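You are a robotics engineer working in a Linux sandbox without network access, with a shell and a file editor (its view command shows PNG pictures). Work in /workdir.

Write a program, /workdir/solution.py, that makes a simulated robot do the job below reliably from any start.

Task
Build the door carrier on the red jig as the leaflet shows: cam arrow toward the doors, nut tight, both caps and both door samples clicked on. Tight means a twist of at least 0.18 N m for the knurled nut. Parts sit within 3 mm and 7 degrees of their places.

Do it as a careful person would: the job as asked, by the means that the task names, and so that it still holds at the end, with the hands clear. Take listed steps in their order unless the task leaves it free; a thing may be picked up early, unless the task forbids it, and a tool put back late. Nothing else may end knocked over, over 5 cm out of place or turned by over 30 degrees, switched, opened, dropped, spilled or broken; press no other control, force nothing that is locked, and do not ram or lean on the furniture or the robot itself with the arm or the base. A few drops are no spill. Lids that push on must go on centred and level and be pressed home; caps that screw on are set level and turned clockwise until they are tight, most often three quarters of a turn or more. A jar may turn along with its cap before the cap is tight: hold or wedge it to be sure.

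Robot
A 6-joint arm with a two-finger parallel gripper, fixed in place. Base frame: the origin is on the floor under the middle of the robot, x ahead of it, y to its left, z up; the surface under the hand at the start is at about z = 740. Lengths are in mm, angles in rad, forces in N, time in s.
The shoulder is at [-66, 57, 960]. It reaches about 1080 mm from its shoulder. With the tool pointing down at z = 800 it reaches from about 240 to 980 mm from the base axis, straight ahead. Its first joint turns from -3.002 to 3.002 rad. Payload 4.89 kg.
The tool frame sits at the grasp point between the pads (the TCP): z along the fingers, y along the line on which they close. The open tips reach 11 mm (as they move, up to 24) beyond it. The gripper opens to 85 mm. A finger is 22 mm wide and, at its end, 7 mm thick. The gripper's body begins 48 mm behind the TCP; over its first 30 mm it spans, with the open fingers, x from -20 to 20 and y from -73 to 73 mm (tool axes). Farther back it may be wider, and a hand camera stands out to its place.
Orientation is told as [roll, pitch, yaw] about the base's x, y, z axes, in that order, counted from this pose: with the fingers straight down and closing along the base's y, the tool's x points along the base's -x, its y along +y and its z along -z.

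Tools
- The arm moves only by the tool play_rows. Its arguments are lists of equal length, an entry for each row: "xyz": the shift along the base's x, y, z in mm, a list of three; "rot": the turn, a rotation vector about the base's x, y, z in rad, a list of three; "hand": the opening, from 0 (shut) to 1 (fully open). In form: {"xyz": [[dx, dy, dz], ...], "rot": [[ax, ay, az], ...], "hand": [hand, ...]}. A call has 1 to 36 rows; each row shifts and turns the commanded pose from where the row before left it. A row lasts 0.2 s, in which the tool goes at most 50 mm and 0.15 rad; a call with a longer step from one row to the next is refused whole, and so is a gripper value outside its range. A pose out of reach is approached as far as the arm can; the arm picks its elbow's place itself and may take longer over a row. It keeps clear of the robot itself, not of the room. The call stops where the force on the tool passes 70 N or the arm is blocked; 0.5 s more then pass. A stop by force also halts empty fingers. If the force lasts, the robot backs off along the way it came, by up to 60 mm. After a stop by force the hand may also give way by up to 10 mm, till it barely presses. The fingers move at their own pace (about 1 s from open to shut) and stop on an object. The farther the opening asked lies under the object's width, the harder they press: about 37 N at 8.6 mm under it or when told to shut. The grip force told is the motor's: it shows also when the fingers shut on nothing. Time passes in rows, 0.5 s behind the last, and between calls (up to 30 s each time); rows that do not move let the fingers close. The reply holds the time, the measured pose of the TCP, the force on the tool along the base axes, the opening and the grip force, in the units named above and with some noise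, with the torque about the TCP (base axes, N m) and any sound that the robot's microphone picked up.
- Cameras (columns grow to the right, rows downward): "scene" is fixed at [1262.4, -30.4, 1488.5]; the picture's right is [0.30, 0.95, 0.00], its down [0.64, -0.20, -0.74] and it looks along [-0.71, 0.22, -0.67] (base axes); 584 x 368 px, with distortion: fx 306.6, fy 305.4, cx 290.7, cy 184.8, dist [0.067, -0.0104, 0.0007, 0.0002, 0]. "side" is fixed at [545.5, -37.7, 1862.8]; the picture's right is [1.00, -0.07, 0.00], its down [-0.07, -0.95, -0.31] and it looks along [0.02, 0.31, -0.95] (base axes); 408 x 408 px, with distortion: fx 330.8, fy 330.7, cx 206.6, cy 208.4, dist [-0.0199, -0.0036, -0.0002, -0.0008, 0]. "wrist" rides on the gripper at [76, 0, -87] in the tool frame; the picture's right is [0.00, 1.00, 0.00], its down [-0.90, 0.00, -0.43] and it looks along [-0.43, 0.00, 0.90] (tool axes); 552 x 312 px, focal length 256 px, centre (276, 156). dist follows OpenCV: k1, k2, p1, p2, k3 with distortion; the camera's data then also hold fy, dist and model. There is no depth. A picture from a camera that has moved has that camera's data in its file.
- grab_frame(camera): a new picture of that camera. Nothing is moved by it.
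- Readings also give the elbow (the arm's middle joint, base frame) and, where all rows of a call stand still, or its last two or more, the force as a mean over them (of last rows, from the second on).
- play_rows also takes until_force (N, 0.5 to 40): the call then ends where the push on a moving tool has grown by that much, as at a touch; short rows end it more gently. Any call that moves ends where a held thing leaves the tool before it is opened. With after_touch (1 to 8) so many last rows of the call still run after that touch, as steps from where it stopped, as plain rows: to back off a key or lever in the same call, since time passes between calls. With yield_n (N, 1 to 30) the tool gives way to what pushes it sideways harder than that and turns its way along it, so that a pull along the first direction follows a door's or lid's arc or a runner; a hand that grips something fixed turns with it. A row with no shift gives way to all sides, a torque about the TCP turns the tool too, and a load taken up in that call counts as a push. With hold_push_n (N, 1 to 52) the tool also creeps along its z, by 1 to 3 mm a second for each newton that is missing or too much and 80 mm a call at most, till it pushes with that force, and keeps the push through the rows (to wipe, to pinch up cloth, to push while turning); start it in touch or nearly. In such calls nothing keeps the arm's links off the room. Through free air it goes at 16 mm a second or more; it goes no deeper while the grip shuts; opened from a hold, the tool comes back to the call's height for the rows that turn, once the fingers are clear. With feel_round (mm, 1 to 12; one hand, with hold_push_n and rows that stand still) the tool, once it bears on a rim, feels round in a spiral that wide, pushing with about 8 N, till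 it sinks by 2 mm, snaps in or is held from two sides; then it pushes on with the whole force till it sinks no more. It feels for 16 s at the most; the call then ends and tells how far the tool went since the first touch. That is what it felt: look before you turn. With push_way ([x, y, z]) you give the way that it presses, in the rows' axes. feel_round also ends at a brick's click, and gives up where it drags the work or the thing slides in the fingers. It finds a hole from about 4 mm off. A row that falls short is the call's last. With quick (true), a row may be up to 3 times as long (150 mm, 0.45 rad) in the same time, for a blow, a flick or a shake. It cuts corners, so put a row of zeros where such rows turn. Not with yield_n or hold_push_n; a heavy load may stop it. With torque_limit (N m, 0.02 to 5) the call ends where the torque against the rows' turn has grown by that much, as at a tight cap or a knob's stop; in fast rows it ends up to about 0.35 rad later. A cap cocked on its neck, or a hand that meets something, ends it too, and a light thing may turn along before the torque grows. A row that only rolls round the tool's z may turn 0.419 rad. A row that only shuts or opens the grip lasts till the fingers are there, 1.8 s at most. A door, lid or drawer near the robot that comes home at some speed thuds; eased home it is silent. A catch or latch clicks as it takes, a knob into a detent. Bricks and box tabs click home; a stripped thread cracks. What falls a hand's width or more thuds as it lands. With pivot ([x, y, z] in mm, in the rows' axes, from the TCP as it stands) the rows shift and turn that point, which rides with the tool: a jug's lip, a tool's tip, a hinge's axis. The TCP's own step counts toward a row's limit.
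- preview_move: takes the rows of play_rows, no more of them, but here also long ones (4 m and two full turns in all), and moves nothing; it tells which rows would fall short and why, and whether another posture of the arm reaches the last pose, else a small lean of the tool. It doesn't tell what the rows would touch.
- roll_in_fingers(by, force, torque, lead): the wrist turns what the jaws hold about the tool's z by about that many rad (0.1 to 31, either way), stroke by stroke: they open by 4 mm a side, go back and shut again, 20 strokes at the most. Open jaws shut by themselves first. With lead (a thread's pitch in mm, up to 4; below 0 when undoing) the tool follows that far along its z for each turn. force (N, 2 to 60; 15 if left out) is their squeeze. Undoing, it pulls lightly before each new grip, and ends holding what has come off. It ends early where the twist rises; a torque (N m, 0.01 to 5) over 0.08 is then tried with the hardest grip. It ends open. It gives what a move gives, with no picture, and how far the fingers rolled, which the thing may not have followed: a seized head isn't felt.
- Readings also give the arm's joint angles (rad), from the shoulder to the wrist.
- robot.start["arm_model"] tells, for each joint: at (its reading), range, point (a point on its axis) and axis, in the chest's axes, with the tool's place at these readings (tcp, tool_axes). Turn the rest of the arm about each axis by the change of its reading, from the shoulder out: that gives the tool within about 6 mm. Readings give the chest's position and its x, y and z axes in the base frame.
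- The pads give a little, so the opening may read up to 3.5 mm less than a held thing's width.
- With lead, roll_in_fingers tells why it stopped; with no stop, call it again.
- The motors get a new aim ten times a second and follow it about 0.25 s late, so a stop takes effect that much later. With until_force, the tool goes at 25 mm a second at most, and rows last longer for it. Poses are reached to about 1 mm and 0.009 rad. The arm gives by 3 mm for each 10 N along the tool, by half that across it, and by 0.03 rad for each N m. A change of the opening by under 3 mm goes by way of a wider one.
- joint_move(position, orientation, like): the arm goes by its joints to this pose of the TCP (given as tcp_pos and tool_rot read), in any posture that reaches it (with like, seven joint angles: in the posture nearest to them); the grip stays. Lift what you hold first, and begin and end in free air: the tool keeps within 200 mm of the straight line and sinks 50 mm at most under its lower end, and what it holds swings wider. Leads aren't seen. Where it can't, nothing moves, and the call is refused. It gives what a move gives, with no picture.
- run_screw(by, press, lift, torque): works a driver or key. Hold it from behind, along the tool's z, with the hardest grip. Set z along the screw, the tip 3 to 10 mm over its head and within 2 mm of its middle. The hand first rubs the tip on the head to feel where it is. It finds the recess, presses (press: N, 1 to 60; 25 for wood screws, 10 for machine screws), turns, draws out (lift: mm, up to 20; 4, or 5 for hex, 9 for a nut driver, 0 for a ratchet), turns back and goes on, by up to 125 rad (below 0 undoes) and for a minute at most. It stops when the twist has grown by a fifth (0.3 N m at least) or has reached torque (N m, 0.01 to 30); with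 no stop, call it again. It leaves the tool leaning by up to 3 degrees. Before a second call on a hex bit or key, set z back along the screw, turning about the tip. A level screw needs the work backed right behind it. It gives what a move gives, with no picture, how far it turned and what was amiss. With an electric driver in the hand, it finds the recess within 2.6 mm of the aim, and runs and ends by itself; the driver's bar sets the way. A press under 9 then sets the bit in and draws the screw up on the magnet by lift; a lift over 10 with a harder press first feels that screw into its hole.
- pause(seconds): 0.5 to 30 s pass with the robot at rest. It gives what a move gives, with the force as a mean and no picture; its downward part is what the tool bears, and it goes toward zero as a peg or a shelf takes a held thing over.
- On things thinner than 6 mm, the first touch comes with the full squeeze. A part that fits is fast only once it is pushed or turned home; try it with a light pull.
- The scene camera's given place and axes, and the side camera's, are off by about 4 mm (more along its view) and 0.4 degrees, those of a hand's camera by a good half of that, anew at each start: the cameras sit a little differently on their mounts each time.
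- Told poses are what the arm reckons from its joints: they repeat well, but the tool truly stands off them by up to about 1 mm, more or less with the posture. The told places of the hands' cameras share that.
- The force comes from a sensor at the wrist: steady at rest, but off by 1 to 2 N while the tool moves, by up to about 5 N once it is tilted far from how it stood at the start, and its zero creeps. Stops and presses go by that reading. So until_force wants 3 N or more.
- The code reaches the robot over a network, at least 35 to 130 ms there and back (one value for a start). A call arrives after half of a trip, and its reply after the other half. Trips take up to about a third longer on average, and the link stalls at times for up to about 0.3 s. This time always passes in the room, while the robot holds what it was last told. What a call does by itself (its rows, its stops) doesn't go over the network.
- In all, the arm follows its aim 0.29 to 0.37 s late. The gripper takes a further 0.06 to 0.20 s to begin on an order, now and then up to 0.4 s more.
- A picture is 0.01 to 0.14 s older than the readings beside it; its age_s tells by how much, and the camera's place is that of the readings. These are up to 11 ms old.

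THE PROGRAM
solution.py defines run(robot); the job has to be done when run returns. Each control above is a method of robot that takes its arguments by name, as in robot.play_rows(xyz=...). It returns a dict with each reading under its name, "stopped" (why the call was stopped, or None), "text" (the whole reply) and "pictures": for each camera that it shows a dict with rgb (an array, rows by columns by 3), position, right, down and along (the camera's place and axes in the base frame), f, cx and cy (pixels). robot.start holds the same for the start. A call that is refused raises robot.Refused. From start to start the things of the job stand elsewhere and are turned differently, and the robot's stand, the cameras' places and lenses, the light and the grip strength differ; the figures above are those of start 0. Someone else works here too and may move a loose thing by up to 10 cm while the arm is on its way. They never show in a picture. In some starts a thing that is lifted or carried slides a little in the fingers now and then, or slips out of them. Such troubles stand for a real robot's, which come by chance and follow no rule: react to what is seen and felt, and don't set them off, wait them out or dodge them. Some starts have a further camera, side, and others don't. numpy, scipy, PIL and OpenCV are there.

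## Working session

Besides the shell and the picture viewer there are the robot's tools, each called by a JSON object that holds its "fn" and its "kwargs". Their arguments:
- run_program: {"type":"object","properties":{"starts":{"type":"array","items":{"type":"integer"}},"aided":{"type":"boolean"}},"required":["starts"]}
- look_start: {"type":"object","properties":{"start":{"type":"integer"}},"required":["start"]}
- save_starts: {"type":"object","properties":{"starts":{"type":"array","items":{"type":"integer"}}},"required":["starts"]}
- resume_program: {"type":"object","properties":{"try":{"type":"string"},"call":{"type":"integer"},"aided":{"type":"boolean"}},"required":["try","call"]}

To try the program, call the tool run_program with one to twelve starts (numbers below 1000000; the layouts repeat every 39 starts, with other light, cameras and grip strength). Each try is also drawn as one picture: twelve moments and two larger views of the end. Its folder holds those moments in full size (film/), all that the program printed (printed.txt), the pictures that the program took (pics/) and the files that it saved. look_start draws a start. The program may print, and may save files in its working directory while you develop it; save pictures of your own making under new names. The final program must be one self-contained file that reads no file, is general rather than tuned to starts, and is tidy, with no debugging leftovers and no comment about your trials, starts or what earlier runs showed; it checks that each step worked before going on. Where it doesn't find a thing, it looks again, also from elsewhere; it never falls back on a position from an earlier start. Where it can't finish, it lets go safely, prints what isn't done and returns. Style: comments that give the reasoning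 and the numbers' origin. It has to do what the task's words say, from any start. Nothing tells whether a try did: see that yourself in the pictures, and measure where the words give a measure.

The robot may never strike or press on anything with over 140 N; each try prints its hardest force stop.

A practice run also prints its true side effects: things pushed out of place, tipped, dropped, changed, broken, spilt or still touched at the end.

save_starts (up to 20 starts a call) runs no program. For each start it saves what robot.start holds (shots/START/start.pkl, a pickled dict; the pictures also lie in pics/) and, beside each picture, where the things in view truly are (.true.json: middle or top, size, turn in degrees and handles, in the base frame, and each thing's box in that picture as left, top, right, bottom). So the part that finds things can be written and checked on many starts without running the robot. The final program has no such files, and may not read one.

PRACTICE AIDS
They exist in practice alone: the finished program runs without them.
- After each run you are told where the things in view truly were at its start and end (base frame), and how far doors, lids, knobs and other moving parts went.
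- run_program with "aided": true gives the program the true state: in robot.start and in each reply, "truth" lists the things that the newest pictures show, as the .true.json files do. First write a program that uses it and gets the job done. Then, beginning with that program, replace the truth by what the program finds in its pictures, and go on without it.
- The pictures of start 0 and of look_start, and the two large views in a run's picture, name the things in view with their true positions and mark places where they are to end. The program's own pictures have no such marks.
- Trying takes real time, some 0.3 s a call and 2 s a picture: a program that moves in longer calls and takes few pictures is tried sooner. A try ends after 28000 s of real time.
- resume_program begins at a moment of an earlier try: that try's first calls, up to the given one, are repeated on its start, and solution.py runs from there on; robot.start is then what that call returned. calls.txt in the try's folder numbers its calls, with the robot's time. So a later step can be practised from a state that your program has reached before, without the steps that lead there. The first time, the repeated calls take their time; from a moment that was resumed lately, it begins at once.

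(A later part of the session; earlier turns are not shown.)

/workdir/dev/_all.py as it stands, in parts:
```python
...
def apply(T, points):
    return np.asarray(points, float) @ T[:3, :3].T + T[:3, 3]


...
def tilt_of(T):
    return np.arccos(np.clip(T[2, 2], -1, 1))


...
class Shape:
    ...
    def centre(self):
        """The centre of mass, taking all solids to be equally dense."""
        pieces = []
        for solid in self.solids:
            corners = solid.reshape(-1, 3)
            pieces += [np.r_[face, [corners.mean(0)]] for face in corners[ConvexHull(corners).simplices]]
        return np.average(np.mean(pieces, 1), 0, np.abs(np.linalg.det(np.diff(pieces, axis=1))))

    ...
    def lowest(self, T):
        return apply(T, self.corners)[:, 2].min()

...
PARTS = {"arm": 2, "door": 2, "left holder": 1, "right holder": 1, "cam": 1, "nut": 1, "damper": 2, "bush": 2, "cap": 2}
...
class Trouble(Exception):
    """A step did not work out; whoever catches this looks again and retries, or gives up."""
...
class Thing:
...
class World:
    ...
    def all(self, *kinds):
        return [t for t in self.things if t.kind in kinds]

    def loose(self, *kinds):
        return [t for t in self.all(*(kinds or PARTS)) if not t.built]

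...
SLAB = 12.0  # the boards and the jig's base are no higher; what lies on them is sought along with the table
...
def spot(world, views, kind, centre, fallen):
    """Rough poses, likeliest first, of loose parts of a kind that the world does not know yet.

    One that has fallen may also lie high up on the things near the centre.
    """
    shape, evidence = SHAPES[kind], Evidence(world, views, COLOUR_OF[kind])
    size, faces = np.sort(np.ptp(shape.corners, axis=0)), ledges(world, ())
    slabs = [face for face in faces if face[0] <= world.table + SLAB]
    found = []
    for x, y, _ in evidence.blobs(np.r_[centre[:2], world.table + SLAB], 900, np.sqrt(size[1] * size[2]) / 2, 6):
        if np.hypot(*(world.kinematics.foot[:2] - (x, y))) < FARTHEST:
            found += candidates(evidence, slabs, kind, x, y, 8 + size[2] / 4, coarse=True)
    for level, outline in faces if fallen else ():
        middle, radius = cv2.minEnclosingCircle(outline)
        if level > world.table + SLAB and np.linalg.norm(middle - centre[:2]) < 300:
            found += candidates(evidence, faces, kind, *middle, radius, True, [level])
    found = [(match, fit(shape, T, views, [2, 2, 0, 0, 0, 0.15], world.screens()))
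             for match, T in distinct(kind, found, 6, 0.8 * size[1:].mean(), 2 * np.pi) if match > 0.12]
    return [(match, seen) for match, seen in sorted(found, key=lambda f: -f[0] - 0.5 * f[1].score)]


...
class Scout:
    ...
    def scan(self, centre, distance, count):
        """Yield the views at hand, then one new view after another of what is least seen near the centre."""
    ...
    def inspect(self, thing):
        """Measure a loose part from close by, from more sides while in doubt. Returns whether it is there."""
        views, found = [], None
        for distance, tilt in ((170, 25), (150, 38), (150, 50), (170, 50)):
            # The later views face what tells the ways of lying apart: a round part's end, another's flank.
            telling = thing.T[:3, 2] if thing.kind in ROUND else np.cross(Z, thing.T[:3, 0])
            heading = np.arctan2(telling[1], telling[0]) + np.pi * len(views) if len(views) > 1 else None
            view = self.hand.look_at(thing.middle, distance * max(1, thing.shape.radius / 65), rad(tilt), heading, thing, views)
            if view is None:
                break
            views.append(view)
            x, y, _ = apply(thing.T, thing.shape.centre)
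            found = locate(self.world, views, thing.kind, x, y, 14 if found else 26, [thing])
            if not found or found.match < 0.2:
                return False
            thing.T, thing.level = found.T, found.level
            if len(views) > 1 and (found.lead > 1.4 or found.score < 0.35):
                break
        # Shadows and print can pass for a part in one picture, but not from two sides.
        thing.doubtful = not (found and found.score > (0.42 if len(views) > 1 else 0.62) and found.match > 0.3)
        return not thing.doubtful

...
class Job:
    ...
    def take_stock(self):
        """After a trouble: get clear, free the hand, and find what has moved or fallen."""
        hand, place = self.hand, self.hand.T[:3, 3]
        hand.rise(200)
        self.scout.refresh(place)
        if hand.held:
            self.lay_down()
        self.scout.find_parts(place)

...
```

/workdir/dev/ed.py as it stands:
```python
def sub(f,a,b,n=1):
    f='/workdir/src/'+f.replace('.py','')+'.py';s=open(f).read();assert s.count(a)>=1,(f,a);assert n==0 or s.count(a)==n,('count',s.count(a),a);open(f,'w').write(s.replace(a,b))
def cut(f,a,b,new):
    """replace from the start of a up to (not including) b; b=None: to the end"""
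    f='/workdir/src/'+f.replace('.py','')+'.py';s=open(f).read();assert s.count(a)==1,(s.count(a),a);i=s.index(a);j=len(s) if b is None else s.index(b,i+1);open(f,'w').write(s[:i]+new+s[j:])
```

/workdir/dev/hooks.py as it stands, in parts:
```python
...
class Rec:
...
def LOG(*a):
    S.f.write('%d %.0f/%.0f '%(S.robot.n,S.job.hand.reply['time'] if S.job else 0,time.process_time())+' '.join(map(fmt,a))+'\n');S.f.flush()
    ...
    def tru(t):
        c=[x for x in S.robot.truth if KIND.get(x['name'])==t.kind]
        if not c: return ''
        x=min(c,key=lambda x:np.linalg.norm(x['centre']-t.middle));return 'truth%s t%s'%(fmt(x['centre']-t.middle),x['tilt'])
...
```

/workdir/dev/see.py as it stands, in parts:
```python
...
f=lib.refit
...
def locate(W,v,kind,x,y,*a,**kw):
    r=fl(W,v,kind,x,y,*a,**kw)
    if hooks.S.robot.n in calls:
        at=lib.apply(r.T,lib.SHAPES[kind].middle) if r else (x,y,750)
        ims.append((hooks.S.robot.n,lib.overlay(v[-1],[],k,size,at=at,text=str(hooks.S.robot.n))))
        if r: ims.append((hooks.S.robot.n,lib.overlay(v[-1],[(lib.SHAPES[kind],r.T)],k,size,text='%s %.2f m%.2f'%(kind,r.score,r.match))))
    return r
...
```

```bash
cd /workdir/dev; cat hooks.py mk.sh; echo ------; cat cases.py; echo ------; cat ev.py evspot.py; echo -----; cat evloc.py
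```

```text
"""development only: logging, recording and checkpoints, installed into the program's globals"""
import pickle,time,sys,os,traceback,numpy as np,cv2
KIND={'carrier jig':'jig','carrier arm':'arm','pivot bush':'bush','left door holder':'left holder','right door holder':'right holder','pivot cap':'cap','door sample':'door','knurled nut':'nut','damper':'damper','cam':'cam','leaflet':'leaflet'}
class Rec:
    def __init__(s,robot,rec=True):
        s._r=robot;s.start=robot.start;s.Refused=robot.Refused;s.f=rec and open('rec.pkl','wb');s._log('start',{},robot.start);s.n=0;s.truth=[]
    def _log(s,name,k,r):
        if not s.f: return
        r=dict(r)
        if r.get('pictures'): r['pictures']={c:{**p,'rgb':cv2.imencode('.png',p['rgb'])[1]} for c,p in r['pictures'].items()}
        pickle.dump((name,k,r),s.f);s.f.flush()
    def __getattr__(s,name):
        def f(**k):
            r=getattr(s._r,name)(**k);s.n+=1;s._log(name,k,r)
            if name=='grab_frame': s.truth=r.get('truth') or []
            if r.get('heard') or r.get('stopped') and 'changed by' not in r['stopped']: LOG('   !',name,r.get('heard'),(r.get('stopped') or '')[:110])
            return r
        return f
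S=type('S',(),dict(f=None,robot=None,job=None))
def fmt(a):
    if isinstance(a,np.ndarray): return '['+' '.join('%.1f'%x for x in a.flat)+']'
    return '%.2f'%a if isinstance(a,(float,np.floating)) else str(a)
def LOG(*a):
    S.f.write('%d %.0f/%.0f '%(S.robot.n,S.job.hand.reply['time'] if S.job else 0,time.process_time())+' '.join(map(fmt,a))+'\n');S.f.flush()
def install(g,inject=None):
    G=type('G',(),{});G=G();G.__dict__=g
    def dp(A,B): return np.r_[(A-B)[:3,3],np.degrees(G.rotvec(A@G.inv(B)))]
    def tru(t):
        c=[x for x in S.robot.truth if KIND.get(x['name'])==t.kind]
        if not c: return ''
        x=min(c,key=lambda x:np.linalg.norm(x['centre']-t.middle));return 'truth%s t%s'%(fmt(x['centre']-t.middle),x['tilt'])
    def wrap(owner,name,before=None,after=None):
        f=g[name] if owner is None else getattr(owner,name)
        def w(*a,**k):
            if before: before(*a,**k)
            r=f(*a,**k)
            if after: after(r,*a,**k)
            return r
        g.__setitem__(name,w) if owner is None else setattr(owner,name,w)
    wrap(None,'refit',None,lambda r,W,t,v,s,**k:LOG('  refit',sys._getframe(2).f_code.co_name,t.kind,r.score,r.count,dp(r.T,t.T),tru(G.Thing(t.kind,r.T))))
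    wrap(None,'locate',None,lambda r,W,v,kind,*a:LOG('  locate',kind,len(v),*((r.score,r.match,'lead',min(r.lead,9.),'level',r.level,'tilt',np.degrees(G.tilt_of(r.T)),r.T[:3,3],tru(G.Thing(kind,r.T))) if r else [None])))
    wrap(None,'spot',None,lambda r,W,v,kind,*a:LOG('  spot',kind,len(v),*[T[:3,3].round() for T in r]))
    wrap(None,'find_large',None,lambda r,W,v,kind,*a:LOG('  large',kind,len(v),None if r is None else r[:3,3],'' if r is None else np.degrees(G.yaw_of(r))))
    wrap(G.Job,'pick',lambda j,p:LOG('PICK',p.thing.kind,'cost',p.cost,'lean',np.degrees([G.lean_of(p.pick.T),G.lean_of(p.place.T)]),'w',p.grasp.width,p.grasp.G[:3,3],'open',p.pick.opening,'to','seat' if hasattr(p.place,'seat') else p.place.T[:3,3]),lambda r,j,p:LOG('  held',j.hand.opening,dp(j.hand.grip,G.inv(p.grasp.G))))
    wrap(G.Job,'lay_down',lambda j,v=None:LOG('LAY',j.hand.held.kind))
    wrap(G.Job,'insert',None,lambda r,j,st,v:LOG('INSERTED',st.name,r,'short',j.short(st,v),'off',st.seat()[:3,:3].T@(j.hand.T-j.aim_for(st,v))[:3,3],j.hand.heard,'F',j.hand.force))
    wrap(G.Job,'take_stock',lambda j:LOG('STOCK'))
    wrap(G.Planner,'push',None,lambda r,p,s:r and LOG('PUSH',r[0],np.degrees(G.lean_of(r[1]))))
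    wrap(G.Hand,'touch',None,lambda r,h,s,f=6:LOG('  touch',sys._getframe(2).f_code.co_name,np.array(s,float),r,h.force) if r else None)
    g['print']=lambda *a:(LOG('>>',*a),None if a[0].endswith(': on') else print(*a))
    G.Thing.__getstate__=lambda t:{k:v for k,v in t.__dict__.items() if k not in('shape','_skin','_skin_pose')}
    def setst(t,d): t.__dict__.update(d);t._skin_pose=None;t.shape=G.SHAPES[t.kind]
    G.Thing.__setstate__=setst
    class Pk(pickle.Pickler):
        def persistent_id(s,o):
            if o is S.robot: return 'robot'
            if isinstance(o,type) and g.get(o.__name__) is o and o.__module__==g.get('__name__'): return o.__name__
            if isinstance(o,G.View): return 'None'
    class Un(pickle.Unpickler):
        def persistent_load(s,i): return S.robot if i=='robot' else None if i=='None' else g[i]
    def save(j,name,work):
        os.makedirs('ck',exist_ok=True);r=j.hand.reply;j.hand.reply={k:v for k,v in r.items() if k!='pictures'}
        with open('ck/%d.pkl'%S.robot.n,'wb') as f:
            import io,zlib;b=io.BytesIO();Pk(b).dump(j);f.write(zlib.compress(b.getvalue(),1))
        LOG('=====',name)
    wrap(G.Job,'attempt',save)
    def restore(path):
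        import io,zlib
        j=Un(io.BytesIO(zlib.decompress(open(path,'rb').read()))).load();j.scout.views=[];return j
    g['restore']=restore
    init=G.Job.__init__
    def newinit(j,robot):
        if g.get('RESUME'):
            j.__dict__.update(restore(g['RESUME']).__dict__)
            G.Scout.survey=lambda s:None
            steps=j.steps;g['leaflet_steps']=lambda jig:steps
        else: init(j,robot)
        S.job=j
    G.Job.__init__=newinit
    run=g['run']
    def traced(robot,rec=True):
        S.f=open('log.txt','w') if rec else sys.stdout;S.robot=Rec(robot,rec)
        if inject: inject(G,S,LOG)
        try: run(S.robot)
        except Exception:
            if rec: LOG(traceback.format_exc())
            raise
        if rec: print('cpu %.0f'%time.process_time())
    g['run']=traced
#!/bin/bash
# mk.sh [final | RESUME path | -] [inject module]
cd /workdir; cat src/*.py > solution.py
if [ "$1" != final ]; then
  echo "
import sys; sys.path.insert(0,'/workdir/dev'); import hooks
RESUME=$([ -n "$1" -a "$1" != - ] && echo "'$1'" || echo None)
hooks.install(globals(), $([ -n "$2" ] && echo "__import__('$2').inject" || echo None))" >> solution.py
fi
------
"""cases.py RUN...: replay, and dump the inputs of locate / spot / seated with the truth -> v/cases/RUN.pkl"""
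import sys,lib,hooks,replay,pickle,os,io,contextlib
from lib import *
run=sys.argv[1];out=[];pics={}
pic=Hand.picture
def picture(h):
    v=pic(h);v.n=hooks.S.robot.n;v.opening=h.opening;v.truth=hooks.S.robot.truth;return v
Hand.picture=picture
def snap(what,W,views,but=(),**k):
    for v in views:
        pics[v.n]=dict(rgb=cv2.imencode('.png',v.rgb)[1],told=v.told,f=v.f,opening=v.opening,truth=v.truth)
    cam=views[0].camera
    out.append(dict(what=what,n=hooks.S.robot.n,views=[v.n for v in views],mount=cam.mount.copy(),cast=cam.cast.copy(),
        things=[(t.kind,t.T.copy(),t.built,t in but) for t in W.things],**k))
fl,fs,fe=lib.locate,lib.spot,Job.seated
def locate(W,views,thing,*a,**k):
    if isinstance(thing,str): kind=thing;thing=a[3][0];reach=a[2];r=lambda:fl(W,views,kind,*a)
    else: reach=a[0];r=lambda:fl(W,views,thing,*a,**k)
    snap('locate',W,views,[thing],kind=thing.kind,reach=reach);return r()
def spot(W,views,kind,centre,*a):
    snap('spot',W,views,kind=kind,centre=np.array(centre));return fs(W,views,kind,centre,*a)
def seated(j,step,thing,views,*a):
    snap('seated',j.world,views,[thing],kind=thing.kind,seat=step.seat());return fe(j,step,thing,views,*a)
lib.locate,lib.spot,Job.seated=locate,spot,seated
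with contextlib.redirect_stdout(io.StringIO()) as f: job=replay.replay(run)
os.makedirs('/workdir/v/cases',exist_ok=True)
pickle.dump(dict(run=run,cases=out,pics=pics,top=job.world.top.astype(np.float16),start={k:job.hand.robot.start[k] for k in('arm_model','chest position')}),open('/workdir/v/cases/%s.pkl'%run,'wb'))
print(run,len(out),f.getvalue().strip().split('\n')[-1])
------
"""shared by the offline evaluations on dumped cases"""
import sys,lib,pickle,glob,time
from lib import *
from hooks import KIND
def runs(pat):
    for f in sorted(x for p in pat.split(',') for x in glob.glob('/workdir/v/cases/%s.pkl'%p)): yield pickle.load(open(f,'rb'))
def setup(R,c):
    cam=Camera();cam.mount=c['mount'];cam.cast=c['cast'];views=[]
    for n in c['views']:
        p=R['pics'][n];T=p['told']
        v=View(dict(rgb=cv2.imdecode(p['rgb'],1),f=p['f'],cx=276.,cy=156.,position=T[:3,3],right=T[:3,0],down=T[:3,1],along=T[:3,2]),cam,p['opening']);v.truth=p['truth'];v.n=n;views.append(v)
    W=World(Kinematics(R['start']));W.top=R['top'].astype(np.float32);own=None
    for k,T,b,but in c['things']:
        t=Thing(k,T);t.built=b;W.things.append(t)
        if but: own=t
    return W,views,own
def truths(views,kind): return [x for v in views[::-1] for x in v.truth if KIND.get(x['name'])==kind]
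def nearest(views,kind,T):
    m=apply(T,SHAPES[kind].middle);c=truths(views,kind)
    if not c: return np.ones(3)*999,None
    x=min(c,key=lambda x:np.linalg.norm(x['centre']-m));return x['centre']-m,x
def inspections(R):
    L=[c for c in R['cases'] if c['what']=='locate'];out=[]
    for c in L:
        if len(c['views'])==1: out.append([c,c])
        else: out[-1][1]=c
    return out
from ev import *
for R in runs(sys.argv[1]):
    first=min(c['n'] for c in R['cases'] if c['what']=='seated')
    for c in R['cases']:
        if c['what']!='spot' or len(sys.argv)>2 and c['n']<first: continue
        W,views,_=setup(R,c);k=c['kind'];t0=time.time();L=W.all('leaflet')[0]
        known=[t.middle for t in W.all(k)]
        unknown=[x for x in truths(views,k) if all(np.linalg.norm(x['centre']-m)>20 for m in known)]
        out=spot(W,views,k,c['centre'],c['n']>first);s=''
        for m,f in out:
            d=min([np.linalg.norm(x['centre']-apply(f.T,SHAPES[k].middle)) for x in unknown]+[999])
            s+=' %s%.2f/%.2f%s'%('*' if d<20+SHAPES[k].radius/4 else '',m,f.score,'^%.0f'%(SHAPES[k].lowest(f.T)-740) if SHAPES[k].lowest(f.T)>755 else '')
        print(R['run'][:3]+'_'+R['run'][9:],c['n'],k,len(views),'THERE' if unknown else '-',s,'cpu%.1f'%(time.time()-t0),flush=True)
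-----
from ev import *
import inspect as I
new='thing' in I.signature(locate).parameters
for R in runs(sys.argv[1]):
    for a,b in inspections(R):
        if len(sys.argv)>2 and a['kind'] not in sys.argv[2] and str(a['n']) not in sys.argv[2].split(','): continue
        W,views,_=setup(R,b);W,_,t=setup(R,a);f=None;t0=time.time();real=np.linalg.norm(nearest(views,t.kind,t.T)[0][:2])<35+t.shape.radius/2;s=''
        for k in range(1,len(views)+1):
            x,y,_=apply(t.T,t.shape.centre)
            f=locate(W,views[:k],t,14 if f else 26) if new else locate(W,views[:k],t.kind,x,y,14 if f else 26,[t])
            if not f: s+=' | None';break
            t.T,t.level=f.T,f.level;e,x=nearest(views,t.kind,f.T)
            s+=' | s%.2f m%.2f ld%.1f L%d t%3.0f'%(f.score,f.match,min(f.lead,9),f.level+getattr(f,'borne',0),np.degrees(tilt_of(f.T)))+(' e%.1f'%np.linalg.norm(e) if real else '')
        print(R['run'][:3]+'_'+R['run'][9:],a['n'],a['kind'].replace(' ','_'),'REAL t%s z%.0f'%(x['tilt'],x['centre'][2]) if real and f else 'REAL' if real else 'false',s,'cpu%.1f'%(time.time()-t0),flush=True)
```

```bash
cd /workdir; grep -c . v/loc_new.txt; grep false v/loc_new.txt | cut -c1-170 | head -50; echo; grep REAL v/loc_new.txt | awk '{m=9; for(i=1;i<=NF;i++) if($i ~ /^m[0-9]/){v=substr($i,2)+0; if(v<m)m=v}; if(m<0.36) print}' | cut -c1-190 | head -30
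```

```text
200
020_46 191 nut false  | s0.06 m0.00 ld0.0 L0 t  1 cpu0.8
020_55 52 cap false  | s0.54 m0.47 ld1.0 L2 t 90 | s0.27 m0.40 ld1.3 L2 t 90 cpu1.7
020_55 56 cap false  | s0.36 m0.43 ld3.1 L0 t 45 | s0.26 m0.54 ld1.0 L0 t 44 cpu1.4
020_55 67 cap false  | s0.16 m0.34 ld1.1 L2 t 90 cpu0.5
020_55 69 cap false  | s0.43 m0.41 ld8.6 L0 t 46 | s0.20 m0.40 ld1.0 L0 t 44 cpu1.6
020_55 73 cap false  | s0.48 m0.37 ld1.4 L1 t 73 | s0.53 m0.26 ld1.5 L1 t 67 cpu1.3
020_55 307 cap false  | s0.49 m0.22 ld9.0 L1 t 42 | s0.35 m0.11 ld2.2 L1 t 46 cpu1.3
020_55 311 cap false  | s0.13 m0.05 ld9.0 L0 t  7 cpu0.5
020_55 313 cap false  | s0.15 m0.06 ld9.0 L0 t  5 cpu0.5
020_55 315 cap false  | s0.54 m0.13 ld2.4 L0 t119 cpu0.5
020_55 317 cap false  | s0.29 m0.44 ld2.3 L0 t 45 | s0.16 m0.42 ld1.1 L0 t 33 cpu1.4
020_55 321 cap false  | s0.39 m0.36 ld7.1 L0 t 43 | s0.28 m0.44 ld1.0 L0 t 50 cpu1.5
020_55 327 cap false  | s0.61 m0.33 ld9.0 L1 t 58 | s0.49 m0.23 ld7.9 L1 t 58 | s0.38 m0.19 ld1.5 L1 t122 cpu3.0
020_55 339 cap false  | s0.45 m0.49 ld1.8 L2 t 90 | s0.21 m0.36 ld1.0 L0 t 90 cpu1.3
020_55 343 cap false  | s0.40 m0.54 ld1.4 L0 t128 cpu0.4
020_55 351 cap false  | s0.23 m0.05 ld9.0 L0 t 12 cpu0.5
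020_55 353 cap false  | s0.17 m0.05 ld9.0 L0 t  7 cpu0.4
020_55 355 cap false  | s0.57 m0.14 ld1.5 L0 t119 cpu0.5
020_55 357 cap false  | s0.17 m0.05 ld9.0 L0 t  7 cpu0.4
020_55 359 cap false  | s0.21 m0.06 ld9.0 L0 t 14 cpu0.4
020_55 363 cap false  | s0.53 m0.22 ld1.2 L0 t 93 | s0.21 m0.15 ld1.0 L2 t 90 cpu1.6
020_55 373 cap false  | s0.36 m0.51 ld1.7 L0 t 52 cpu0.5
020_55 381 cap false  | s0.41 m0.10 ld1.2 L0 t 99 cpu0.5
020_55 387 cap false  | s0.41 m0.38 ld8.3 L0 t 45 | s0.49 m0.49 ld1.2 L0 t 44 cpu1.4
020_66 201 nut false  | s0.39 m0.41 ld6.2 L1 t 69 | s0.41 m0.42 ld9.0 L1 t 68 cpu1.0
020_66 208 nut false  | s0.37 m0.43 ld1.0 L1 t 69 | s0.46 m0.43 ld9.0 L1 t 70 cpu0.9
020_66 220 nut false  | s0.30 m0.30 ld9.0 L1 t 88 | s0.62 m0.59 ld9.0 L2 t  0 cpu2.6
020_66 228 nut false  | s0.20 m0.49 ld1.1 L2 t 90 cpu1.1
020_66 232 nut false  | s0.48 m0.39 ld9.0 L1 t 68 cpu0.4
020_66 240 nut false  | s0.45 m0.46 ld1.8 L1 t 71 | s0.47 m0.45 ld2.6 L1 t 74 cpu1.3
020_66 245 nut false  | s0.48 m0.43 ld1.6 L1 t 69 | s0.46 m0.42 ld1.2 L1 t 68 cpu1.6
020_66 250 nut false  | s0.45 m0.38 ld1.0 L1 t 67 | s0.32 m0.11 ld1.1 L1 t 88 cpu1.7
020_66 288 nut false  | s0.43 m0.44 ld9.0 L1 t 69 | s0.30 m0.31 ld1.1 L1 t 68 cpu1.3
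020_66 298 nut false  | s0.48 m0.38 ld9.0 L1 t 67 cpu0.4
020_66 322 nut false  | s0.51 m0.17 ld2.9 L1 t 53 | s0.28 m0.27 ld1.1 L2 t 90 cpu1.2
020_66 332 nut false  | s0.34 m0.66 ld1.6 L2 t  0 cpu1.2
020_66 371 nut false  | s0.45 m0.50 ld9.0 L1 t 73 | s0.39 m0.47 ld9.0 L1 t 77 cpu1.2
020_66 375 nut false  | s0.39 m0.44 ld6.4 L1 t 72 | s0.40 m0.41 ld9.0 L1 t 72 cpu0.9
020_66 380 nut false  | s0.45 m0.45 ld2.4 L1 t 70 cpu0.4
020_66 412 nut false  | s0.50 m0.36 ld9.0 L1 t 67 cpu0.4
020_86 91 cap false  | s0.45 m0.31 ld6.2 L2 t 90 | s0.21 m0.45 ld1.1 L2 t  0 cpu1.8
020_86 95 cap false  | s0.54 m0.33 ld2.0 L2 t 90 | s0.47 m0.43 ld1.8 L0 t 80 cpu2.0
020_86 99 cap false  | s0.36 m0.37 ld1.5 L2 t 90 | s0.37 m0.38 ld2.0 L0 t 96 cpu2.1
020_86 103 cap false  | s0.44 m0.43 ld1.5 L0 t 97 | s0.21 m0.48 ld1.1 L2 t  0 cpu2.1
020_86 107 cap false  | s0.40 m0.53 ld1.0 L0 t104 | s0.27 m0.54 ld1.0 L0 t104 cpu1.8
020_86 113 cap false  | s0.53 m0.37 ld1.7 L2 t 90 | s0.35 m0.39 ld7.0 L2 t 90 cpu2.0
020_86 117 cap false  | s0.54 m0.40 ld5.8 L0 t 97 | s0.43 m0.19 ld1.0 L0 t121 cpu2.0
020_86 121 cap false  | s0.44 m0.31 ld1.3 L0 t 77 | s0.56 m0.20 ld1.2 L0 t107 cpu1.7
020_86 348 cap false  | s0.35 m0.00 ld0.0 L0 t113 cpu0.5
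020_86 352 cap false  | s0.49 m0.39 ld1.2 L0 t112 | s0.37 m0.27 ld1.5 L0 t119 cpu1.7

020_31 26 nut REAL t0 z747  | s0.78 m0.34 ld2.4 L2 t  0 e1.3 | s0.76 m0.44 ld9.0 L2 t  0 e1.3 cpu1.8
020_66 262 nut REAL t0 z791  | s0.83 m0.32 ld1.7 L2 t  0 e1.0 cpu1.1
020_66 272 nut REAL t0 z791  | s0.71 m0.26 ld2.6 L1 t 15 e29.1 | s0.69 m0.59 ld9.0 L2 t  0 e1.3 cpu2.6
020_86 36 bush REAL t0 z744  | s0.83 m0.29 ld6.3 L2 t  0 e0.7 | s0.82 m0.26 ld9.0 L2 t  0 e0.8 cpu1.7
020_86 301 left_holder REAL t90 z765  | s0.21 m0.31 ld1.1 L2 t 90 e17.8 | s0.57 m0.68 ld4.9 L2 t  0 e0.7 cpu4.1
```

```bash
cd /workdir/dev; cat dry.py | head -120; echo -----; cat drop.py; echo ----; cat evseat.py; echo ----; cat lib.py replay.py ed.py
```

```text
"""logic test: kinematic robot, perception replaced by the truth"""
import lib
from aid import *
import truth as tr
WORLDS=pickle.load(open('/workdir/dev/worlds.pkl','rb'))
class Dry:
    class Refused(Exception): pass
    def __init__(s,n):
        s.start=dict(tr.start(n));s.T=pose(s.start['tcp_pos'],DOWN);s.t=0;s.op=85.;s.worst={};s.where=''
    def reply(s,stopped=None,heard=None):
        return dict(stopped=stopped,heard=heard,text='',time=s.t,tcp_pos=list(s.T[:3,3]),tool_rot=list(Rotation.from_matrix(s.T[:3,:3]@DOWN).as_euler('xyz')),contact_force=[0,0,0],moment=[0,0,0],opening=s.op,finger_force=0)
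    def play_rows(s,xyz,rot,hand,**k):
        assert len(xyz)<=36
        H=s.job.hand;W=H.world;st=[f.name for f in traceback.extract_stack()];where=[n for n in st if n in('pick','lay_down','line_up','insert','tighten','make_room','put_on','look_at','stand_clear')][-1]
        op=85*hand[-1]
        if where=='pick' and st[-4]=='set_opening' and 'let_go' not in st: s.op=op+12 if op else 11.8
        elif not H.held: s.op=op
        for d,w in zip(xyz,rot):
            assert np.linalg.norm(d)<=50 and np.linalg.norm(w)<=.15,(d,w)
            s.T=pose(s.T[:3,3]+d,pose(turn=w)[:3,:3]@s.T[:3,:3]);s.t+=max(.2,np.linalg.norm(d)/25*('until_force' in k))
            if W.kinematics.solve(s.T)[0]<-6: s.worst['reach '+where]=W.kinematics.solve(s.T)[0]
            if 'go' in st:
                g=W.clearance(s.T,hand_boxes(s.op),[H.held],5)
                if H.held: g=min([g]+[gap_between(H.held.shape,s.T@H.grip,t) for t in W.things if t is not H.held and np.linalg.norm(t.middle-s.T[:3,3])<t.shape.radius+H.held.shape.radius+60])
                if g<0: s.worst[where+str(H.held and H.held.kind)]=round(g,1)
        s.t+=.7
        if where=='insert' and 'touch' in st: s.T=shifted(s.T,-unit(np.array(xyz[0]))*(11.5 if H.held.kind=='nut' else 3));return s.reply('touch','snap')
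        if where=='lay_down' and 'touch' in st: s.T=shifted(s.T,Z*2);return s.reply('touch')
        return s.reply()
    def roll_in_fingers(s,**k):
        s.T=shifted(s.T,-8.5*Z);s.op+=8;return s.reply('rose to the torque')
    def grab_frame(s,camera):
        C=s.T@HAND_CAMERA
        return dict(pictures={'wrist':dict(rgb=np.zeros((312,552,3),np.uint8),position=C[:3,3],right=C[:3,0],down=C[:3,1],along=C[:3,2],f=256.,cx=276.,cy=156.)})
lib.refit=lambda world,thing,views,sigma,**k: Fit(thing.T.copy(),.8,100)
def inspect(self,t):
    v=self.hand.look_at(t.middle,170,rad(25),None,t);v2=v and self.hand.look_at(t.middle,150,rad(38),None,t,[v])
    if not v2: OUT.append('NOVIEW '+t.kind)
    t.doubtful=False;return True
Scout.inspect=inspect;Scout.refind=lambda self,t: False
_lay=Job.lay_down
def lay(self,visit=None):
    t=self.hand.held;_lay(self,visit);up=comes_to_rest(t.kind,tuple(t.T[2,:3].round(3)))
    R=pose(turn=turn_between(t.T[:3,:3]@up,Z))@t.T;t.T=t.shape.lying(R,*apply(t.T,t.shape.centre)[:2],740);t.level=True
    if t.kind in TWO_FACED and t.T[2,2]<0: t.T=t.T@pose(2*t.shape.centre,X*np.pi)
    OUT.append('>table t%.0f'%np.degrees(tilt_of(t.T)))
Job.lay_down=lay
_pick=Job.pick
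def pick(self,p):
    l=np.degrees([lean_of(p.pick.T),lean_of(p.place.T)])
    if l.max()>17 or p.cost>3.2 or not hasattr(p.place,'seat'): OUT.append('%s %.1f l%.0f/%.0f'%(p.thing.kind,p.cost,*l))
    _pick(self,p)
Job.pick=pick
_push=Planner.push
def push(self,steps):
    r=_push(self,steps)
    if r: OUT.append('PUSH %.0f l%.0f left %.1f'%(np.linalg.norm(r[0]),np.degrees(lean_of(r[1])),self.crowding(steps,shifted(self.world.all('jig')[0].T,r[0]))))
    elif self.crowding(steps[:1],self.world.all('jig')[0].T)>1: OUT.append('CROWDED')
    return r
Planner.push=push
def setup(s):
    r=Dry(s);j=r.job=Job(r);W=j.world;th,top,room=WORLDS[s];W.top,W.room=top.astype(np.float32),room.astype(np.float32)
    for k,T,l in th: W.things.append(Thing(k,T.copy()));W.things[-1].level=l;W.things[-1].doubtful=SHAPES[k].radius<40
    j.scout.jig=W.all('jig')[0];j.steps=leaflet_steps(j.scout.jig)
    for k,n in PARTS.items():
        while len(W.all(k))<n: t=Thing(k,np.eye(4));t.T=flat(*j.planner.free_spots(t)[0],740);W.things.append(t)
    return r,j
OUT=[]
if __name__=='__main__':
  for s in map(int,sys.argv[1:]):
    OUT.clear();t0=time.time();r,j=setup(s)
    try:
        j.scout.find_parts(j.scout.jig.middle)
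        for step in j.steps: j.put_on(step)
        j.stand_clear()
    except Trouble as e: OUT.append('TROUBLE %s @%s'%(e,j.to_do[0].name))
    except Exception: OUT.append(traceback.format_exc()[-500:])
    print(s,'; '.join(OUT),r.worst or '','| %ds cpu%d'%(r.t,time.time()-t0),flush=True)
-----
"""drop.py seed n: dropped parts in the dry harness"""
from dry import *
import dry,signal
def case(seed):
    rng=np.random.default_rng(seed);s=int(rng.integers(39));k=int(rng.integers(14));r,j=setup(s);W=j.world
    for t in W.things: t.doubtful=False
    sh=j.planner.push(j.steps[-1:])
    for st in j.steps[:k]:
        t=min(W.loose(st.kind),key=lambda t:np.linalg.norm(t.middle-st.seat()[:3,3]));t.T=st.seat();t.built=True;st.part=t
    st=j.steps[k];t=min(W.loose(st.kind),key=lambda t:np.linalg.norm(t.middle-st.seat()[:3,3]));a,b=t.middle,st.seat()[:3,3]
    for o in W.loose(st.kind):
        if o is not t: o.built=True
    R=rests(t.kind);ri=0 if rng.random()<.3 else int(rng.integers(len(R)))
    for _ in range(300):
        x,y,_=a+rng.random()*(b-a)+rng.normal(size=3)*40
        lv=support_levels(W,x,y,t.shape.radius/2)[-1];T=t.shape.lying(flat(0,0,0,rng.random()*7)@R[ri],x,y,lv+.3)
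        if W.top[W.cells(T[:3,3])]>30 and all(gap_between(t.shape,T,o)>0 and gap_between(o.shape,o.T,Thing(t.kind,T))>0 for o in W.things if o is not t and np.linalg.norm(o.middle-T[:3,3])<o.shape.radius+200): break
    t.T=shifted(T,-.3*Z);t.level=True
    r.T=j.hand.T=j.hand.aim=shifted(pose(a,DOWN),Z*(1000-a[2]))
    while not W.kinematics.reaches(r.T): r.T=j.hand.T=j.hand.aim=shifted(r.T,-20*unit(r.T[:3,3]*(1,1,0)))
    return r,j,st,t,'%d L%d %s up%s'%(seed,s,st.name,R[ri][2,:3].round(1))
if __name__=='__main__':
  for seed in (range(int(sys.argv[1]),int(sys.argv[2])) if len(sys.argv)==3 and int(sys.argv[2])>int(sys.argv[1])+1 and 0 else eval(sys.argv[1])):
    OUT.clear();t0=time.time();r,j,st,t,name=case(seed)
    try: j.put_on(st)
    except Trouble as e: OUT.append('TROUBLE %s'%e)
    except Exception: OUT.append(traceback.format_exc()[-500:])
    print(name,'; '.join(OUT[:9]),OUT[-1] if len(OUT)>9 else '',r.worst or '','| cpu%d'%(time.time()-t0),flush=True)
----
from ev import *
rows=[]
for R in runs(sys.argv[1]):
    for c in R['cases']:
        if c['what']!='seated': continue
        W,views,t=setup(R,c);seat=t.T=c['seat'];e,x=nearest(views,t.kind,seat)
        seen=refit(W,t,views,[1,1,.5,.005,.005,.02],pivot=(0,0,0));o=[]
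        for up in(0,5):
            t.T=shifted(seat,Z*up);o.append(refit(W,t,views,[2.5,2.5,2.5,.08,.08,.06],pivot=t.shape.centre))
        f=max(o,key=lambda f:f.score);d=np.linalg.norm(apply(f.T,t.shape.centre)-apply(seat,t.shape.centre))
        ed=Edges(views[-1],t.shape,seen.T,W.screens(t),1);m=views[-1].project(apply(f.T,t.shape.points[ed.index]))-ed.pixels;px=np.percentile(np.abs((m*ed.normal).sum(1)),95)
        rows.append((f.score/seen.score,'%s %d %s s%.2f n%d free %.2f d%.1f a%.1f px%.1f  truth %s'%(R['run'][9:],c['n'],t.kind,seen.score,seen.count,f.score,d,np.degrees(np.linalg.norm(rotvec(f.T@inv(seat)))),px,e.round(1)),seen.score,px))
print(len(rows))
for r in sorted(rows,reverse=True)[:12]: print('%.2f'%r[0],r[1])
print()
for r in sorted(rows,key=lambda r:r[2])[:6]: print('%.2f'%r[0],r[1])
print()
for r in sorted(rows,key=lambda r:-r[3])[:8]: print('%.2f'%r[0],r[1])
----
import glob,os,sys,types
def source():
    return ''.join(open(f).read() for f in sorted(glob.glob('/workdir/src/*.py')))
exec(compile(source(),'/workdir/dev/_all.py','exec'),globals())
open('/workdir/dev/_all.py','w').write(source())
np.set_printoptions(precision=2,suppress=True,linewidth=160)
def up(im,k): return cv2.resize(im,None,fx=k,fy=k,interpolation=cv2.INTER_CUBIC)
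def gam(im,g=0.75): return (255*(im/255.)**g).astype(np.uint8)
def grid(ims,n):
    ims=list(ims)
    while len(ims)%n: ims.append(np.zeros_like(ims[0]))
    return np.vstack([np.hstack(ims[i:i+n]) for i in range(0,len(ims),n)])
def overlay(view,things,k=3,size=None,at=None,text=None,g=.75):
    im=up(gam(view.rgb[:,:,::-1],g),k).copy();cols=[(0,255,0),(255,0,255),(0,255,255),(255,255,0),(0,0,255)]
    for n,(sh,T) in enumerate(things):
        i=sh.visible(T,view.eye);p=apply(T,sh.points[i]);p=p[view.sees(p,[t for m,t in enumerate(things) if m!=n])]
        for u,v in (view.project(p)+.5)*k-.5:
            cv2.circle(im,(int(round(u)),int(round(v))),1 if k>3.5 else 0,cols[n%5],-1)
            if k<=3.5: im[int(round(v)):int(round(v))+2,int(round(u)):int(round(u))+2]=cols[n%5]
    if size:
        sh,T=things[0] if things else (None,None)
        c=(view.project(apply(T,sh.middle) if at is None else np.array(at,float))+.5)*k
        im=cv2.getRectSubPix(im,size,(float(np.round(c[0]))+.5,float(np.round(c[1]))+.5))
    if text: cv2.putText(im,text,(3,15),0,.5,(0,255,255),1)
    return im
"""run the present source against a recording: replay.py RUN [checkpoint call] [last call]"""
import lib,hooks
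from aid import *
class End(Exception): pass
class Replay:
    class Refused(Exception): pass
    def __init__(s,d,n=0,last=10**9): s.L=load(d);s.start=s.L[0][2];s.n=n;s.last=last
    def __getattr__(s,name):
        def f(**k):
            s.n+=1
            if s.n>=len(s.L) or s.n>s.last: raise End('end')
            if s.L[s.n][0]!=name: raise End('diverged at %d'%s.n)
            return s.L[s.n][2]
        return f
def replay(d,n=0,last=10**9):
    d=sorted(glob.glob('/workdir/runs/'+d+'*'))[0];g=lib.__dict__
    if n: g['RESUME']=d+'/ck/%d.pkl'%n
    hooks.install(g);hooks.Job=None
    import io;os.chdir('/tmp');r=Replay(d,n,last)
    _R=hooks.Rec.__init__
    def init(s,*a): _R(s,*a);s.n=n
    hooks.Rec.__init__=init
    try: g['run'](r,False)
    except End as e: print(e)
    return hooks.S.job
if __name__=='__main__': replay(sys.argv[1],*map(int,sys.argv[2:]))
def sub(f,a,b,n=1):
    f='/workdir/src/'+f.replace('.py','')+'.py';s=open(f).read();assert s.count(a)>=1,(f,a);assert n==0 or s.count(a)==n,('count',s.count(a),a);open(f,'w').write(s.replace(a,b))
def cut(f,a,b,new):
    """replace from the start of a up to (not including) b; b=None: to the end"""
    f='/workdir/src/'+f.replace('.py','')+'.py';s=open(f).read();assert s.count(a)==1,(s.count(a),a);i=s.index(a);j=len(s) if b is None else s.index(b,i+1);open(f,'w').write(s[:i]+new+s[j:])
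```

```bash
cd /workdir/dev; cat > /tmp/e1.py <<'EOF'
from ed import *
sub('e_find','''    return [(match, seen) for match, seen in sorted(found, key=lambda f: -f[0] - 0.5 * f[1].score)]
''','''    # High up, the things' own edges and colours make for likenesses, so more edges must suit there.
    return [seen.T for match, seen in sorted(found, key=lambda f: -f[0] - 0.5 * f[1].score)
            if (seen.score > 0.55 if shape.lowest(seen.T) > world.table + SLAB + 1 else match + 0.5 * seen.score > 0.33)]
''')
cut('f_scout','''            x, y, _ = apply(thing.T, thing.shape.centre)
''',None,'''            found = locate(self.world, views, thing, 14 if found else 26)
            if found.match < 0.17:
                break
            thing.T, thing.level = found.T, found.level
            if len(views) > 1 and (found.lead > 1.4 or found.score < 0.35):
                break
        # Shadows and print can pass for a part in one picture, but not from two sides.
        least = 0.42 if found and found.borne and len(views) > 1 else 0.6
        thing.doubtful = not (found and found.score > least and found.score + found.match > 1)
        return not thing.doubtful

    def find_part(self, kind, centre, fallen):
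        """Find one more loose part of a kind, searching outward from a centre."""
        for views in self.scan(centre, 300, 18):
            for T in spot(self.world, views, kind, centre, fallen):
                thing = Thing(kind, T)
                if any(k == kind and np.linalg.norm(place - thing.middle) < 20 for k, place in self.refuted):
                    continue
                self.refuted.append((kind, thing.middle))
                self.world.things.append(thing)
                thing.doubtful = True
                if self.inspect(thing):
                    return
                self.world.things.remove(thing)
        raise Trouble(f"a {kind} is nowhere to be seen")

    def find_parts(self, centre, fallen=False):
        """Measure the doubtful parts again and find those that are missing."""
        for thing in self.world.loose():
            if thing.doubtful and not self.inspect(thing):
                self.world.things.remove(thing)
        for kind, count in PARTS.items():
            for _ in range(count - len(self.world.all(kind))):
                self.find_part(kind, centre, fallen)
''')
sub('i_job','self.scout.find_parts(place)','self.scout.find_parts(place, fallen=True)')
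EOF
python3 /tmp/e1.py
python3 - <<'EOF'
s=open('/workdir/dev/hooks.py').read()
s=s.replace("""lambda r,W,v,kind,*a:LOG('  locate',kind,len(v),*((r.score,r.match,'lead',min(r.lead,9.),'level',r.level,'tilt',np.degrees(G.tilt_of(r.T)),r.T[:3,3],tru(G.Thing(kind,r.T))) if r else [None])))""",
"""lambda r,W,v,t,*a:LOG('  locate',t.kind,len(v),r.score,r.match,'lead',min(r.lead,9.),'level',r.level+r.borne,'tilt',np.degrees(G.tilt_of(r.T)),r.T[:3,3],tru(G.Thing(t.kind,r.T))))""")
open('/workdir/dev/hooks.py','w').write(s)
EOF
cat see.py evsee.py; cat ../runs/020_start10/log.txt | sed -n '/slipped/,+40p' | cut -c1-170 | head -70
```

```text
"""see.py RUN CKPT call,call,.. [k] [w h]: overlays of the refits made at these calls -> v/see.png"""
import sys,lib,hooks,replay,cv2,numpy as np
run,ck,calls=sys.argv[1],int(sys.argv[2]),list(map(int,sys.argv[3].split(',')))
k=float(sys.argv[4]) if len(sys.argv)>4 else 3;size=tuple(map(int,sys.argv[5:7])) or (460,400);ims=[]
f=lib.refit
def refit(W,t,v,s,**kw):
    r=f(W,t,v,s,**kw)
    if hooks.S.robot.n in calls:
        if not ims or ims[-1][0]!=hooks.S.robot.n: ims.append((hooks.S.robot.n,lib.overlay(v[-1],[],k,size,at=lib.apply(r.T,t.shape.middle),text=str(hooks.S.robot.n))))
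        ims.append((hooks.S.robot.n,lib.overlay(v[-1],[(t.shape,r.T)],k,size,text='%d %s %.2f'%(hooks.S.robot.n,t.kind,r.score))))
    return r
lib.refit=refit
fl=lib.locate
def locate(W,v,kind,x,y,*a,**kw):
    r=fl(W,v,kind,x,y,*a,**kw)
    if hooks.S.robot.n in calls:
        at=lib.apply(r.T,lib.SHAPES[kind].middle) if r else (x,y,750)
        ims.append((hooks.S.robot.n,lib.overlay(v[-1],[],k,size,at=at,text=str(hooks.S.robot.n))))
        if r: ims.append((hooks.S.robot.n,lib.overlay(v[-1],[(lib.SHAPES[kind],r.T)],k,size,text='%s %.2f m%.2f'%(kind,r.score,r.match))))
    return r
lib.locate=locate
replay.replay(run,ck,max(calls))
cv2.imwrite('/workdir/v/see.png',lib.grid([i for _,i in ims],max(1,1850//size[0])))
"""evsee.py k size RUN:n ...: the views of these inspections with the final fit"""
from ev import *
k=float(sys.argv[1]);sz=int(sys.argv[2]);ims=[]
for arg in sys.argv[3:]:
    run,n=arg.split(':');R=next(runs(run.replace('_','_start')))
    for a,b in inspections(R):
        if a['n']!=int(n): continue
        W,views,_=setup(R,b);W,_,t=setup(R,a);f=None
        for i in range(1,len(views)+1):
            f=locate(W,views[:i],t,14 if f else 26);t.T,t.level=f.T,f.level
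        for v in views[:2]: ims.append(overlay(v,[(t.shape,f.T)],k,(sz,sz),text='%s %d %.2f'%(arg,v.n,fit(t.shape,f.T,[v],[.1]*3+[0]*3,W.screens(t)).score)))
cv2.imwrite('/workdir/v/see.png',grid(ims,max(1,1800//sz)))
79 212/62 >> left arm: the arm slipped out of the fingers
79 212/62 STOCK
82 216/62   large right board 1 [800.9 151.5 740.0] -45.20
82 216/62   refit refind right board 0.93 109 [-0.5 -0.2 0.0 0.0 0.0 -0.1] 
82 216/62   refit refind right board 0.93 109 [0.0 -0.0 0.0 0.0 0.0 -0.0] 
84 219/63   large jig 2 [538.6 332.5 740.0] 128.79
84 219/63   refit refind jig 0.71 1067 [-0.4 0.9 0.0 -0.0 0.0 0.2] truth[1.0 -1.1 -0.2] t0
84 219/63   refit refind jig 0.70 1065 [-0.0 -0.1 0.0 0.0 0.0 0.0] truth[1.1 -1.1 -0.2] t0
84 219/64   spot arm 2 [744.0 201.0 774.0]
86 223/66   locate arm 1 0.52 0.46 lead 1.31 level True tilt 173.18 [609.3 72.5 754.8] truth[46.2 45.3 32.4] t0
88 228/69   locate arm 2 0.41 0.51 lead 4.06 level False tilt 169.05 [619.4 82.7 761.7] truth[33.7 37.6 31.3] t0
90 235/70   spot arm 1 [844.0 283.0 755.0] [590.0 66.0 758.0] [711.0 148.0 955.0]
92 238/71   locate arm 1 0.44 0.42 lead 1.69 level False tilt 170.25 [711.2 164.9 756.5] truth[-57.9 -44.9 33.7] t0
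94 242/75   locate arm 2 0.37 0.39 lead 9.00 level False tilt 168.26 [844.4 286.5 779.9] truth[-54.9 -47.3 31.7] t0
96 248/76   locate arm 1 0.35 0.35 lead 9.00 level True tilt 173.18 [749.2 194.9 766.8] truth[45.6 41.0 20.4] t0
98 252/80   locate arm 2 0.31 0.44 lead 3.53 level True tilt 173.18 [747.2 192.5 766.8] truth[47.9 43.1 20.4] t0
100 258/82   locate arm 1 0.57 0.43 lead 2.07 level False tilt 166.73 [782.8 240.8 776.5] truth[0.1 6.5 32.3] t0
102 262/87   locate arm 2 0.48 0.54 lead 1.50 level False tilt 3.77 [790.1 239.7 772.1] truth[-2.5 4.1 6.4] t0
102 262/87 PICK arm cost 0.40 lean [3.8 0.1] w 36.00 [90.0 0.0 4.5] open 49.00 to seat
105 274/88   refit pick arm 0.54 291 [-6.4 3.9 0.3 0.2 0.1 2.3] truth[1.5 2.9 6.3] t0
109 282/88   refit pick arm 0.52 181 [-2.1 -0.8 -0.1 -0.4 0.1 0.8] truth[3.2 3.0 5.9] t0
110 286/88   held 36.00 [-1.8 -0.9 -0.5 -0.6 -0.5 -0.7]
113 293/88   refit check_grip arm 0.53 181 [-0.0 0.0 -0.1 -0.0 -0.0 -0.0] truth[-3.6 0.3 6.1] t4
113 293/88   refit check_grip arm 0.59 183 [0.0 0.0 0.1 0.1 0.8 -0.0] truth[-3.7 0.3 7.3] t4
113 293/88   refit check_grip arm 0.71 177 [-4.1 1.0 11.3 0.2 3.2 -0.3] truth[0.3 -0.2 -0.0] t4
113 293/88   refit <genexpr> jig 0.81 169 [0.8 -0.1 0.0 0.0 -0.0 -0.0] truth[0.2 -1.0 -0.2] t0
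113 293/88   refit <genexpr> jig 0.83 170 [0.8 -0.0 0.0 -0.0 -0.0 -0.1] truth[0.1 -1.0 -0.2] t0
116 299/88   touch insert [-0.0 -0.0 -24.0] True [1.2 -0.4 -1.4]
117 299/88    ! play_rows None stopped in row 2: it sank and bears again, or is held from two sides; the commanded pose is now the measured o
117 309/88 INSERTED left arm True short 0.35 off [3.9 -1.4 0.4]  F [1.1 -0.1 -1.5]
120 312/88   refit seated arm 0.72 284 [0.1 -0.1 0.0 -0.0 -0.0 -0.5] truth[0.8 -0.3 -0.1] t0
120 312/88 >> left arm: on
120 312/88 ===== right damper
120 312/89 PICK damper cost 0.97 lean [0.0 0.1] w 14.00 [0.0 0.0 33.9] open 27.00 to seat
123 318/89   refit pick damper 0.78 101 [-0.3 -0.3 -0.0 0.0 0.0 0.1] truth[0.3 0.5 0.1] t0
127 326/89   refit pick damper 0.63 64 [-0.2 0.4 0.0 0.2 -0.1 -0.7] truth[0.6 -0.0 0.1] t0
128 330/89   held 14.00 [-0.8 0.2 -0.9 0.3 -0.2 0.7]
131 336/90   refit check_grip damper 0.66 63 [-0.0 -0.0 -0.1 -0.0 -0.0 -0.0] truth[-0.4 0.7 -0.8] t1
131 336/90   refit check_grip damper 0.70 63 [-0.4 0.4 -0.9 0.1 0.1 -0.0] truth[-0.1 0.3 0.0] t1
131 336/90   refit check_grip damper 0.75 65 [-0.9 1.0 -2.1 0.6 0.4 -0.0] truth[0.4 -0.2 1.2] t1
131 336/90   refit <genexpr> jig 0.65 409 [-0.3 -1.0 -0.0 0.0 -0.0 -0.0] truth[0.4 -0.0 -0.2] t0
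219 679/97 >> left bush: the bush slipped out of the fingers
219 679/97 STOCK
222 682/98   large right board 1 [802.1 151.6 740.0] -45.20
222 682/98   refit refind right board 0.89 130 [1.1 0.1 0.0 0.0 0.0 0.1] 
222 682/98   refit refind right board 0.89 130 [-0.0 0.0 0.0 0.0 0.0 0.0] 
222 682/98   spot bush 1 [873.0 40.0 740.0]
224 687/99   locate bush 1 0.80 0.61 lead 2.62 level True tilt 0.00 [873.2 39.0 740.0] truth[0.8 -0.0 0.1] t0
226 692/100   locate bush 2 0.78 0.44 lead 6.13 level True tilt 0.00 [873.0 39.3 740.0] truth[1.0 -0.3 0.1] t0
226 692/101 PICK bush cost 1.17 lean [0.0 0.0] w 26.00 [-4.0 0.0 25.2] open 39.00 to seat
229 698/101   refit pick bush 0.89 76 [0.3 0.2 0.0 0.0 0.0 0.0] truth[0.7 -0.4 0.1] t0
233 706/101   refit pick bush 0.83 60 [-0.3 -0.1 0.0 0.1 0.1 -0.0] truth[0.8 -0.6 0.1] t0
234 710/101   held 25.20 [-0.6 0.2 -0.8 0.1 -0.3 0.1]
237 718/102   refit check_grip bush 0.45 60 [-0.2 -0.1 -0.1 0.0 -0.0 0.0] truth[-0.8 -0.0 0.0] t0
237 718/102   refit check_grip bush 0.74 59 [-0.5 -0.0 -1.2 -0.1 -1.4 0.0] truth[-0.4 -0.1 1.1] t0
237 718/102   refit check_grip bush 0.77 60 [-0.3 -0.2 -1.5 -0.2 -2.3 0.0] truth[-0.6 0.1 1.4] t0
237 718/102   refit <genexpr> jig 0.61 114 [0.3 0.8 0.0 0.0 0.0 -0.0] truth[0.5 -0.6 -0.2] t0
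237 718/102   refit <genexpr> jig 0.61 113 [0.4 0.5 0.0 -0.0 0.0 0.2] truth[0.5 -0.4 -0.2] t0
237 718/102   refit check_seat arm 0.43 179 [-0.3 0.7 -0.0 0.0 -0.0 -0.0] truth[1.8 0.2 -0.1] t0
241 724/102   touch insert [-0.0 0.0 -53.0] True [1.2 0.4 1.3]
242 724/102    ! play_rows None stopped in row 2: it sank and bears again, or is held from two sides; the commanded pose is now the measured o
242 730/102 INSERTED left bush True short 0.82 off [1.3 1.3 0.8]  F [0.4 0.2 1.8]
245 732/102   refit seated bush 0.64 61 [0.3 0.8 -0.0 -0.0 -0.0 -0.0] truth[0.7 0.8 0.7] t0
245 732/102 >> left bush: on
245 732/102 ===== right holder
245 732/103 PICK right holder cost 0.79 lean [0.0 0.0] w 44.80 [40.0 -6.5 25.8] open 57.80 to seat
248 739/103   refit pick right holder 0.58 315 [0.3 0.6 0.0 0.0 0.0 0.1] truth[1.3 0.5 -0.5] t90
251 746/103   refit pick right holder 0.50 292 [-0.1 0.1 0.1 -0.1 0.1 -0.1] truth[0.9 0.8 -0.6] t90
252 750/103 >> right holder: the right holder slipped out of the fingers
252 750/103 STOCKTraceback (most recent call last):
  File "/tmp/e1.py", line 1, in <module>
    from ed import *
ModuleNotFoundError: No module named 'ed'
```

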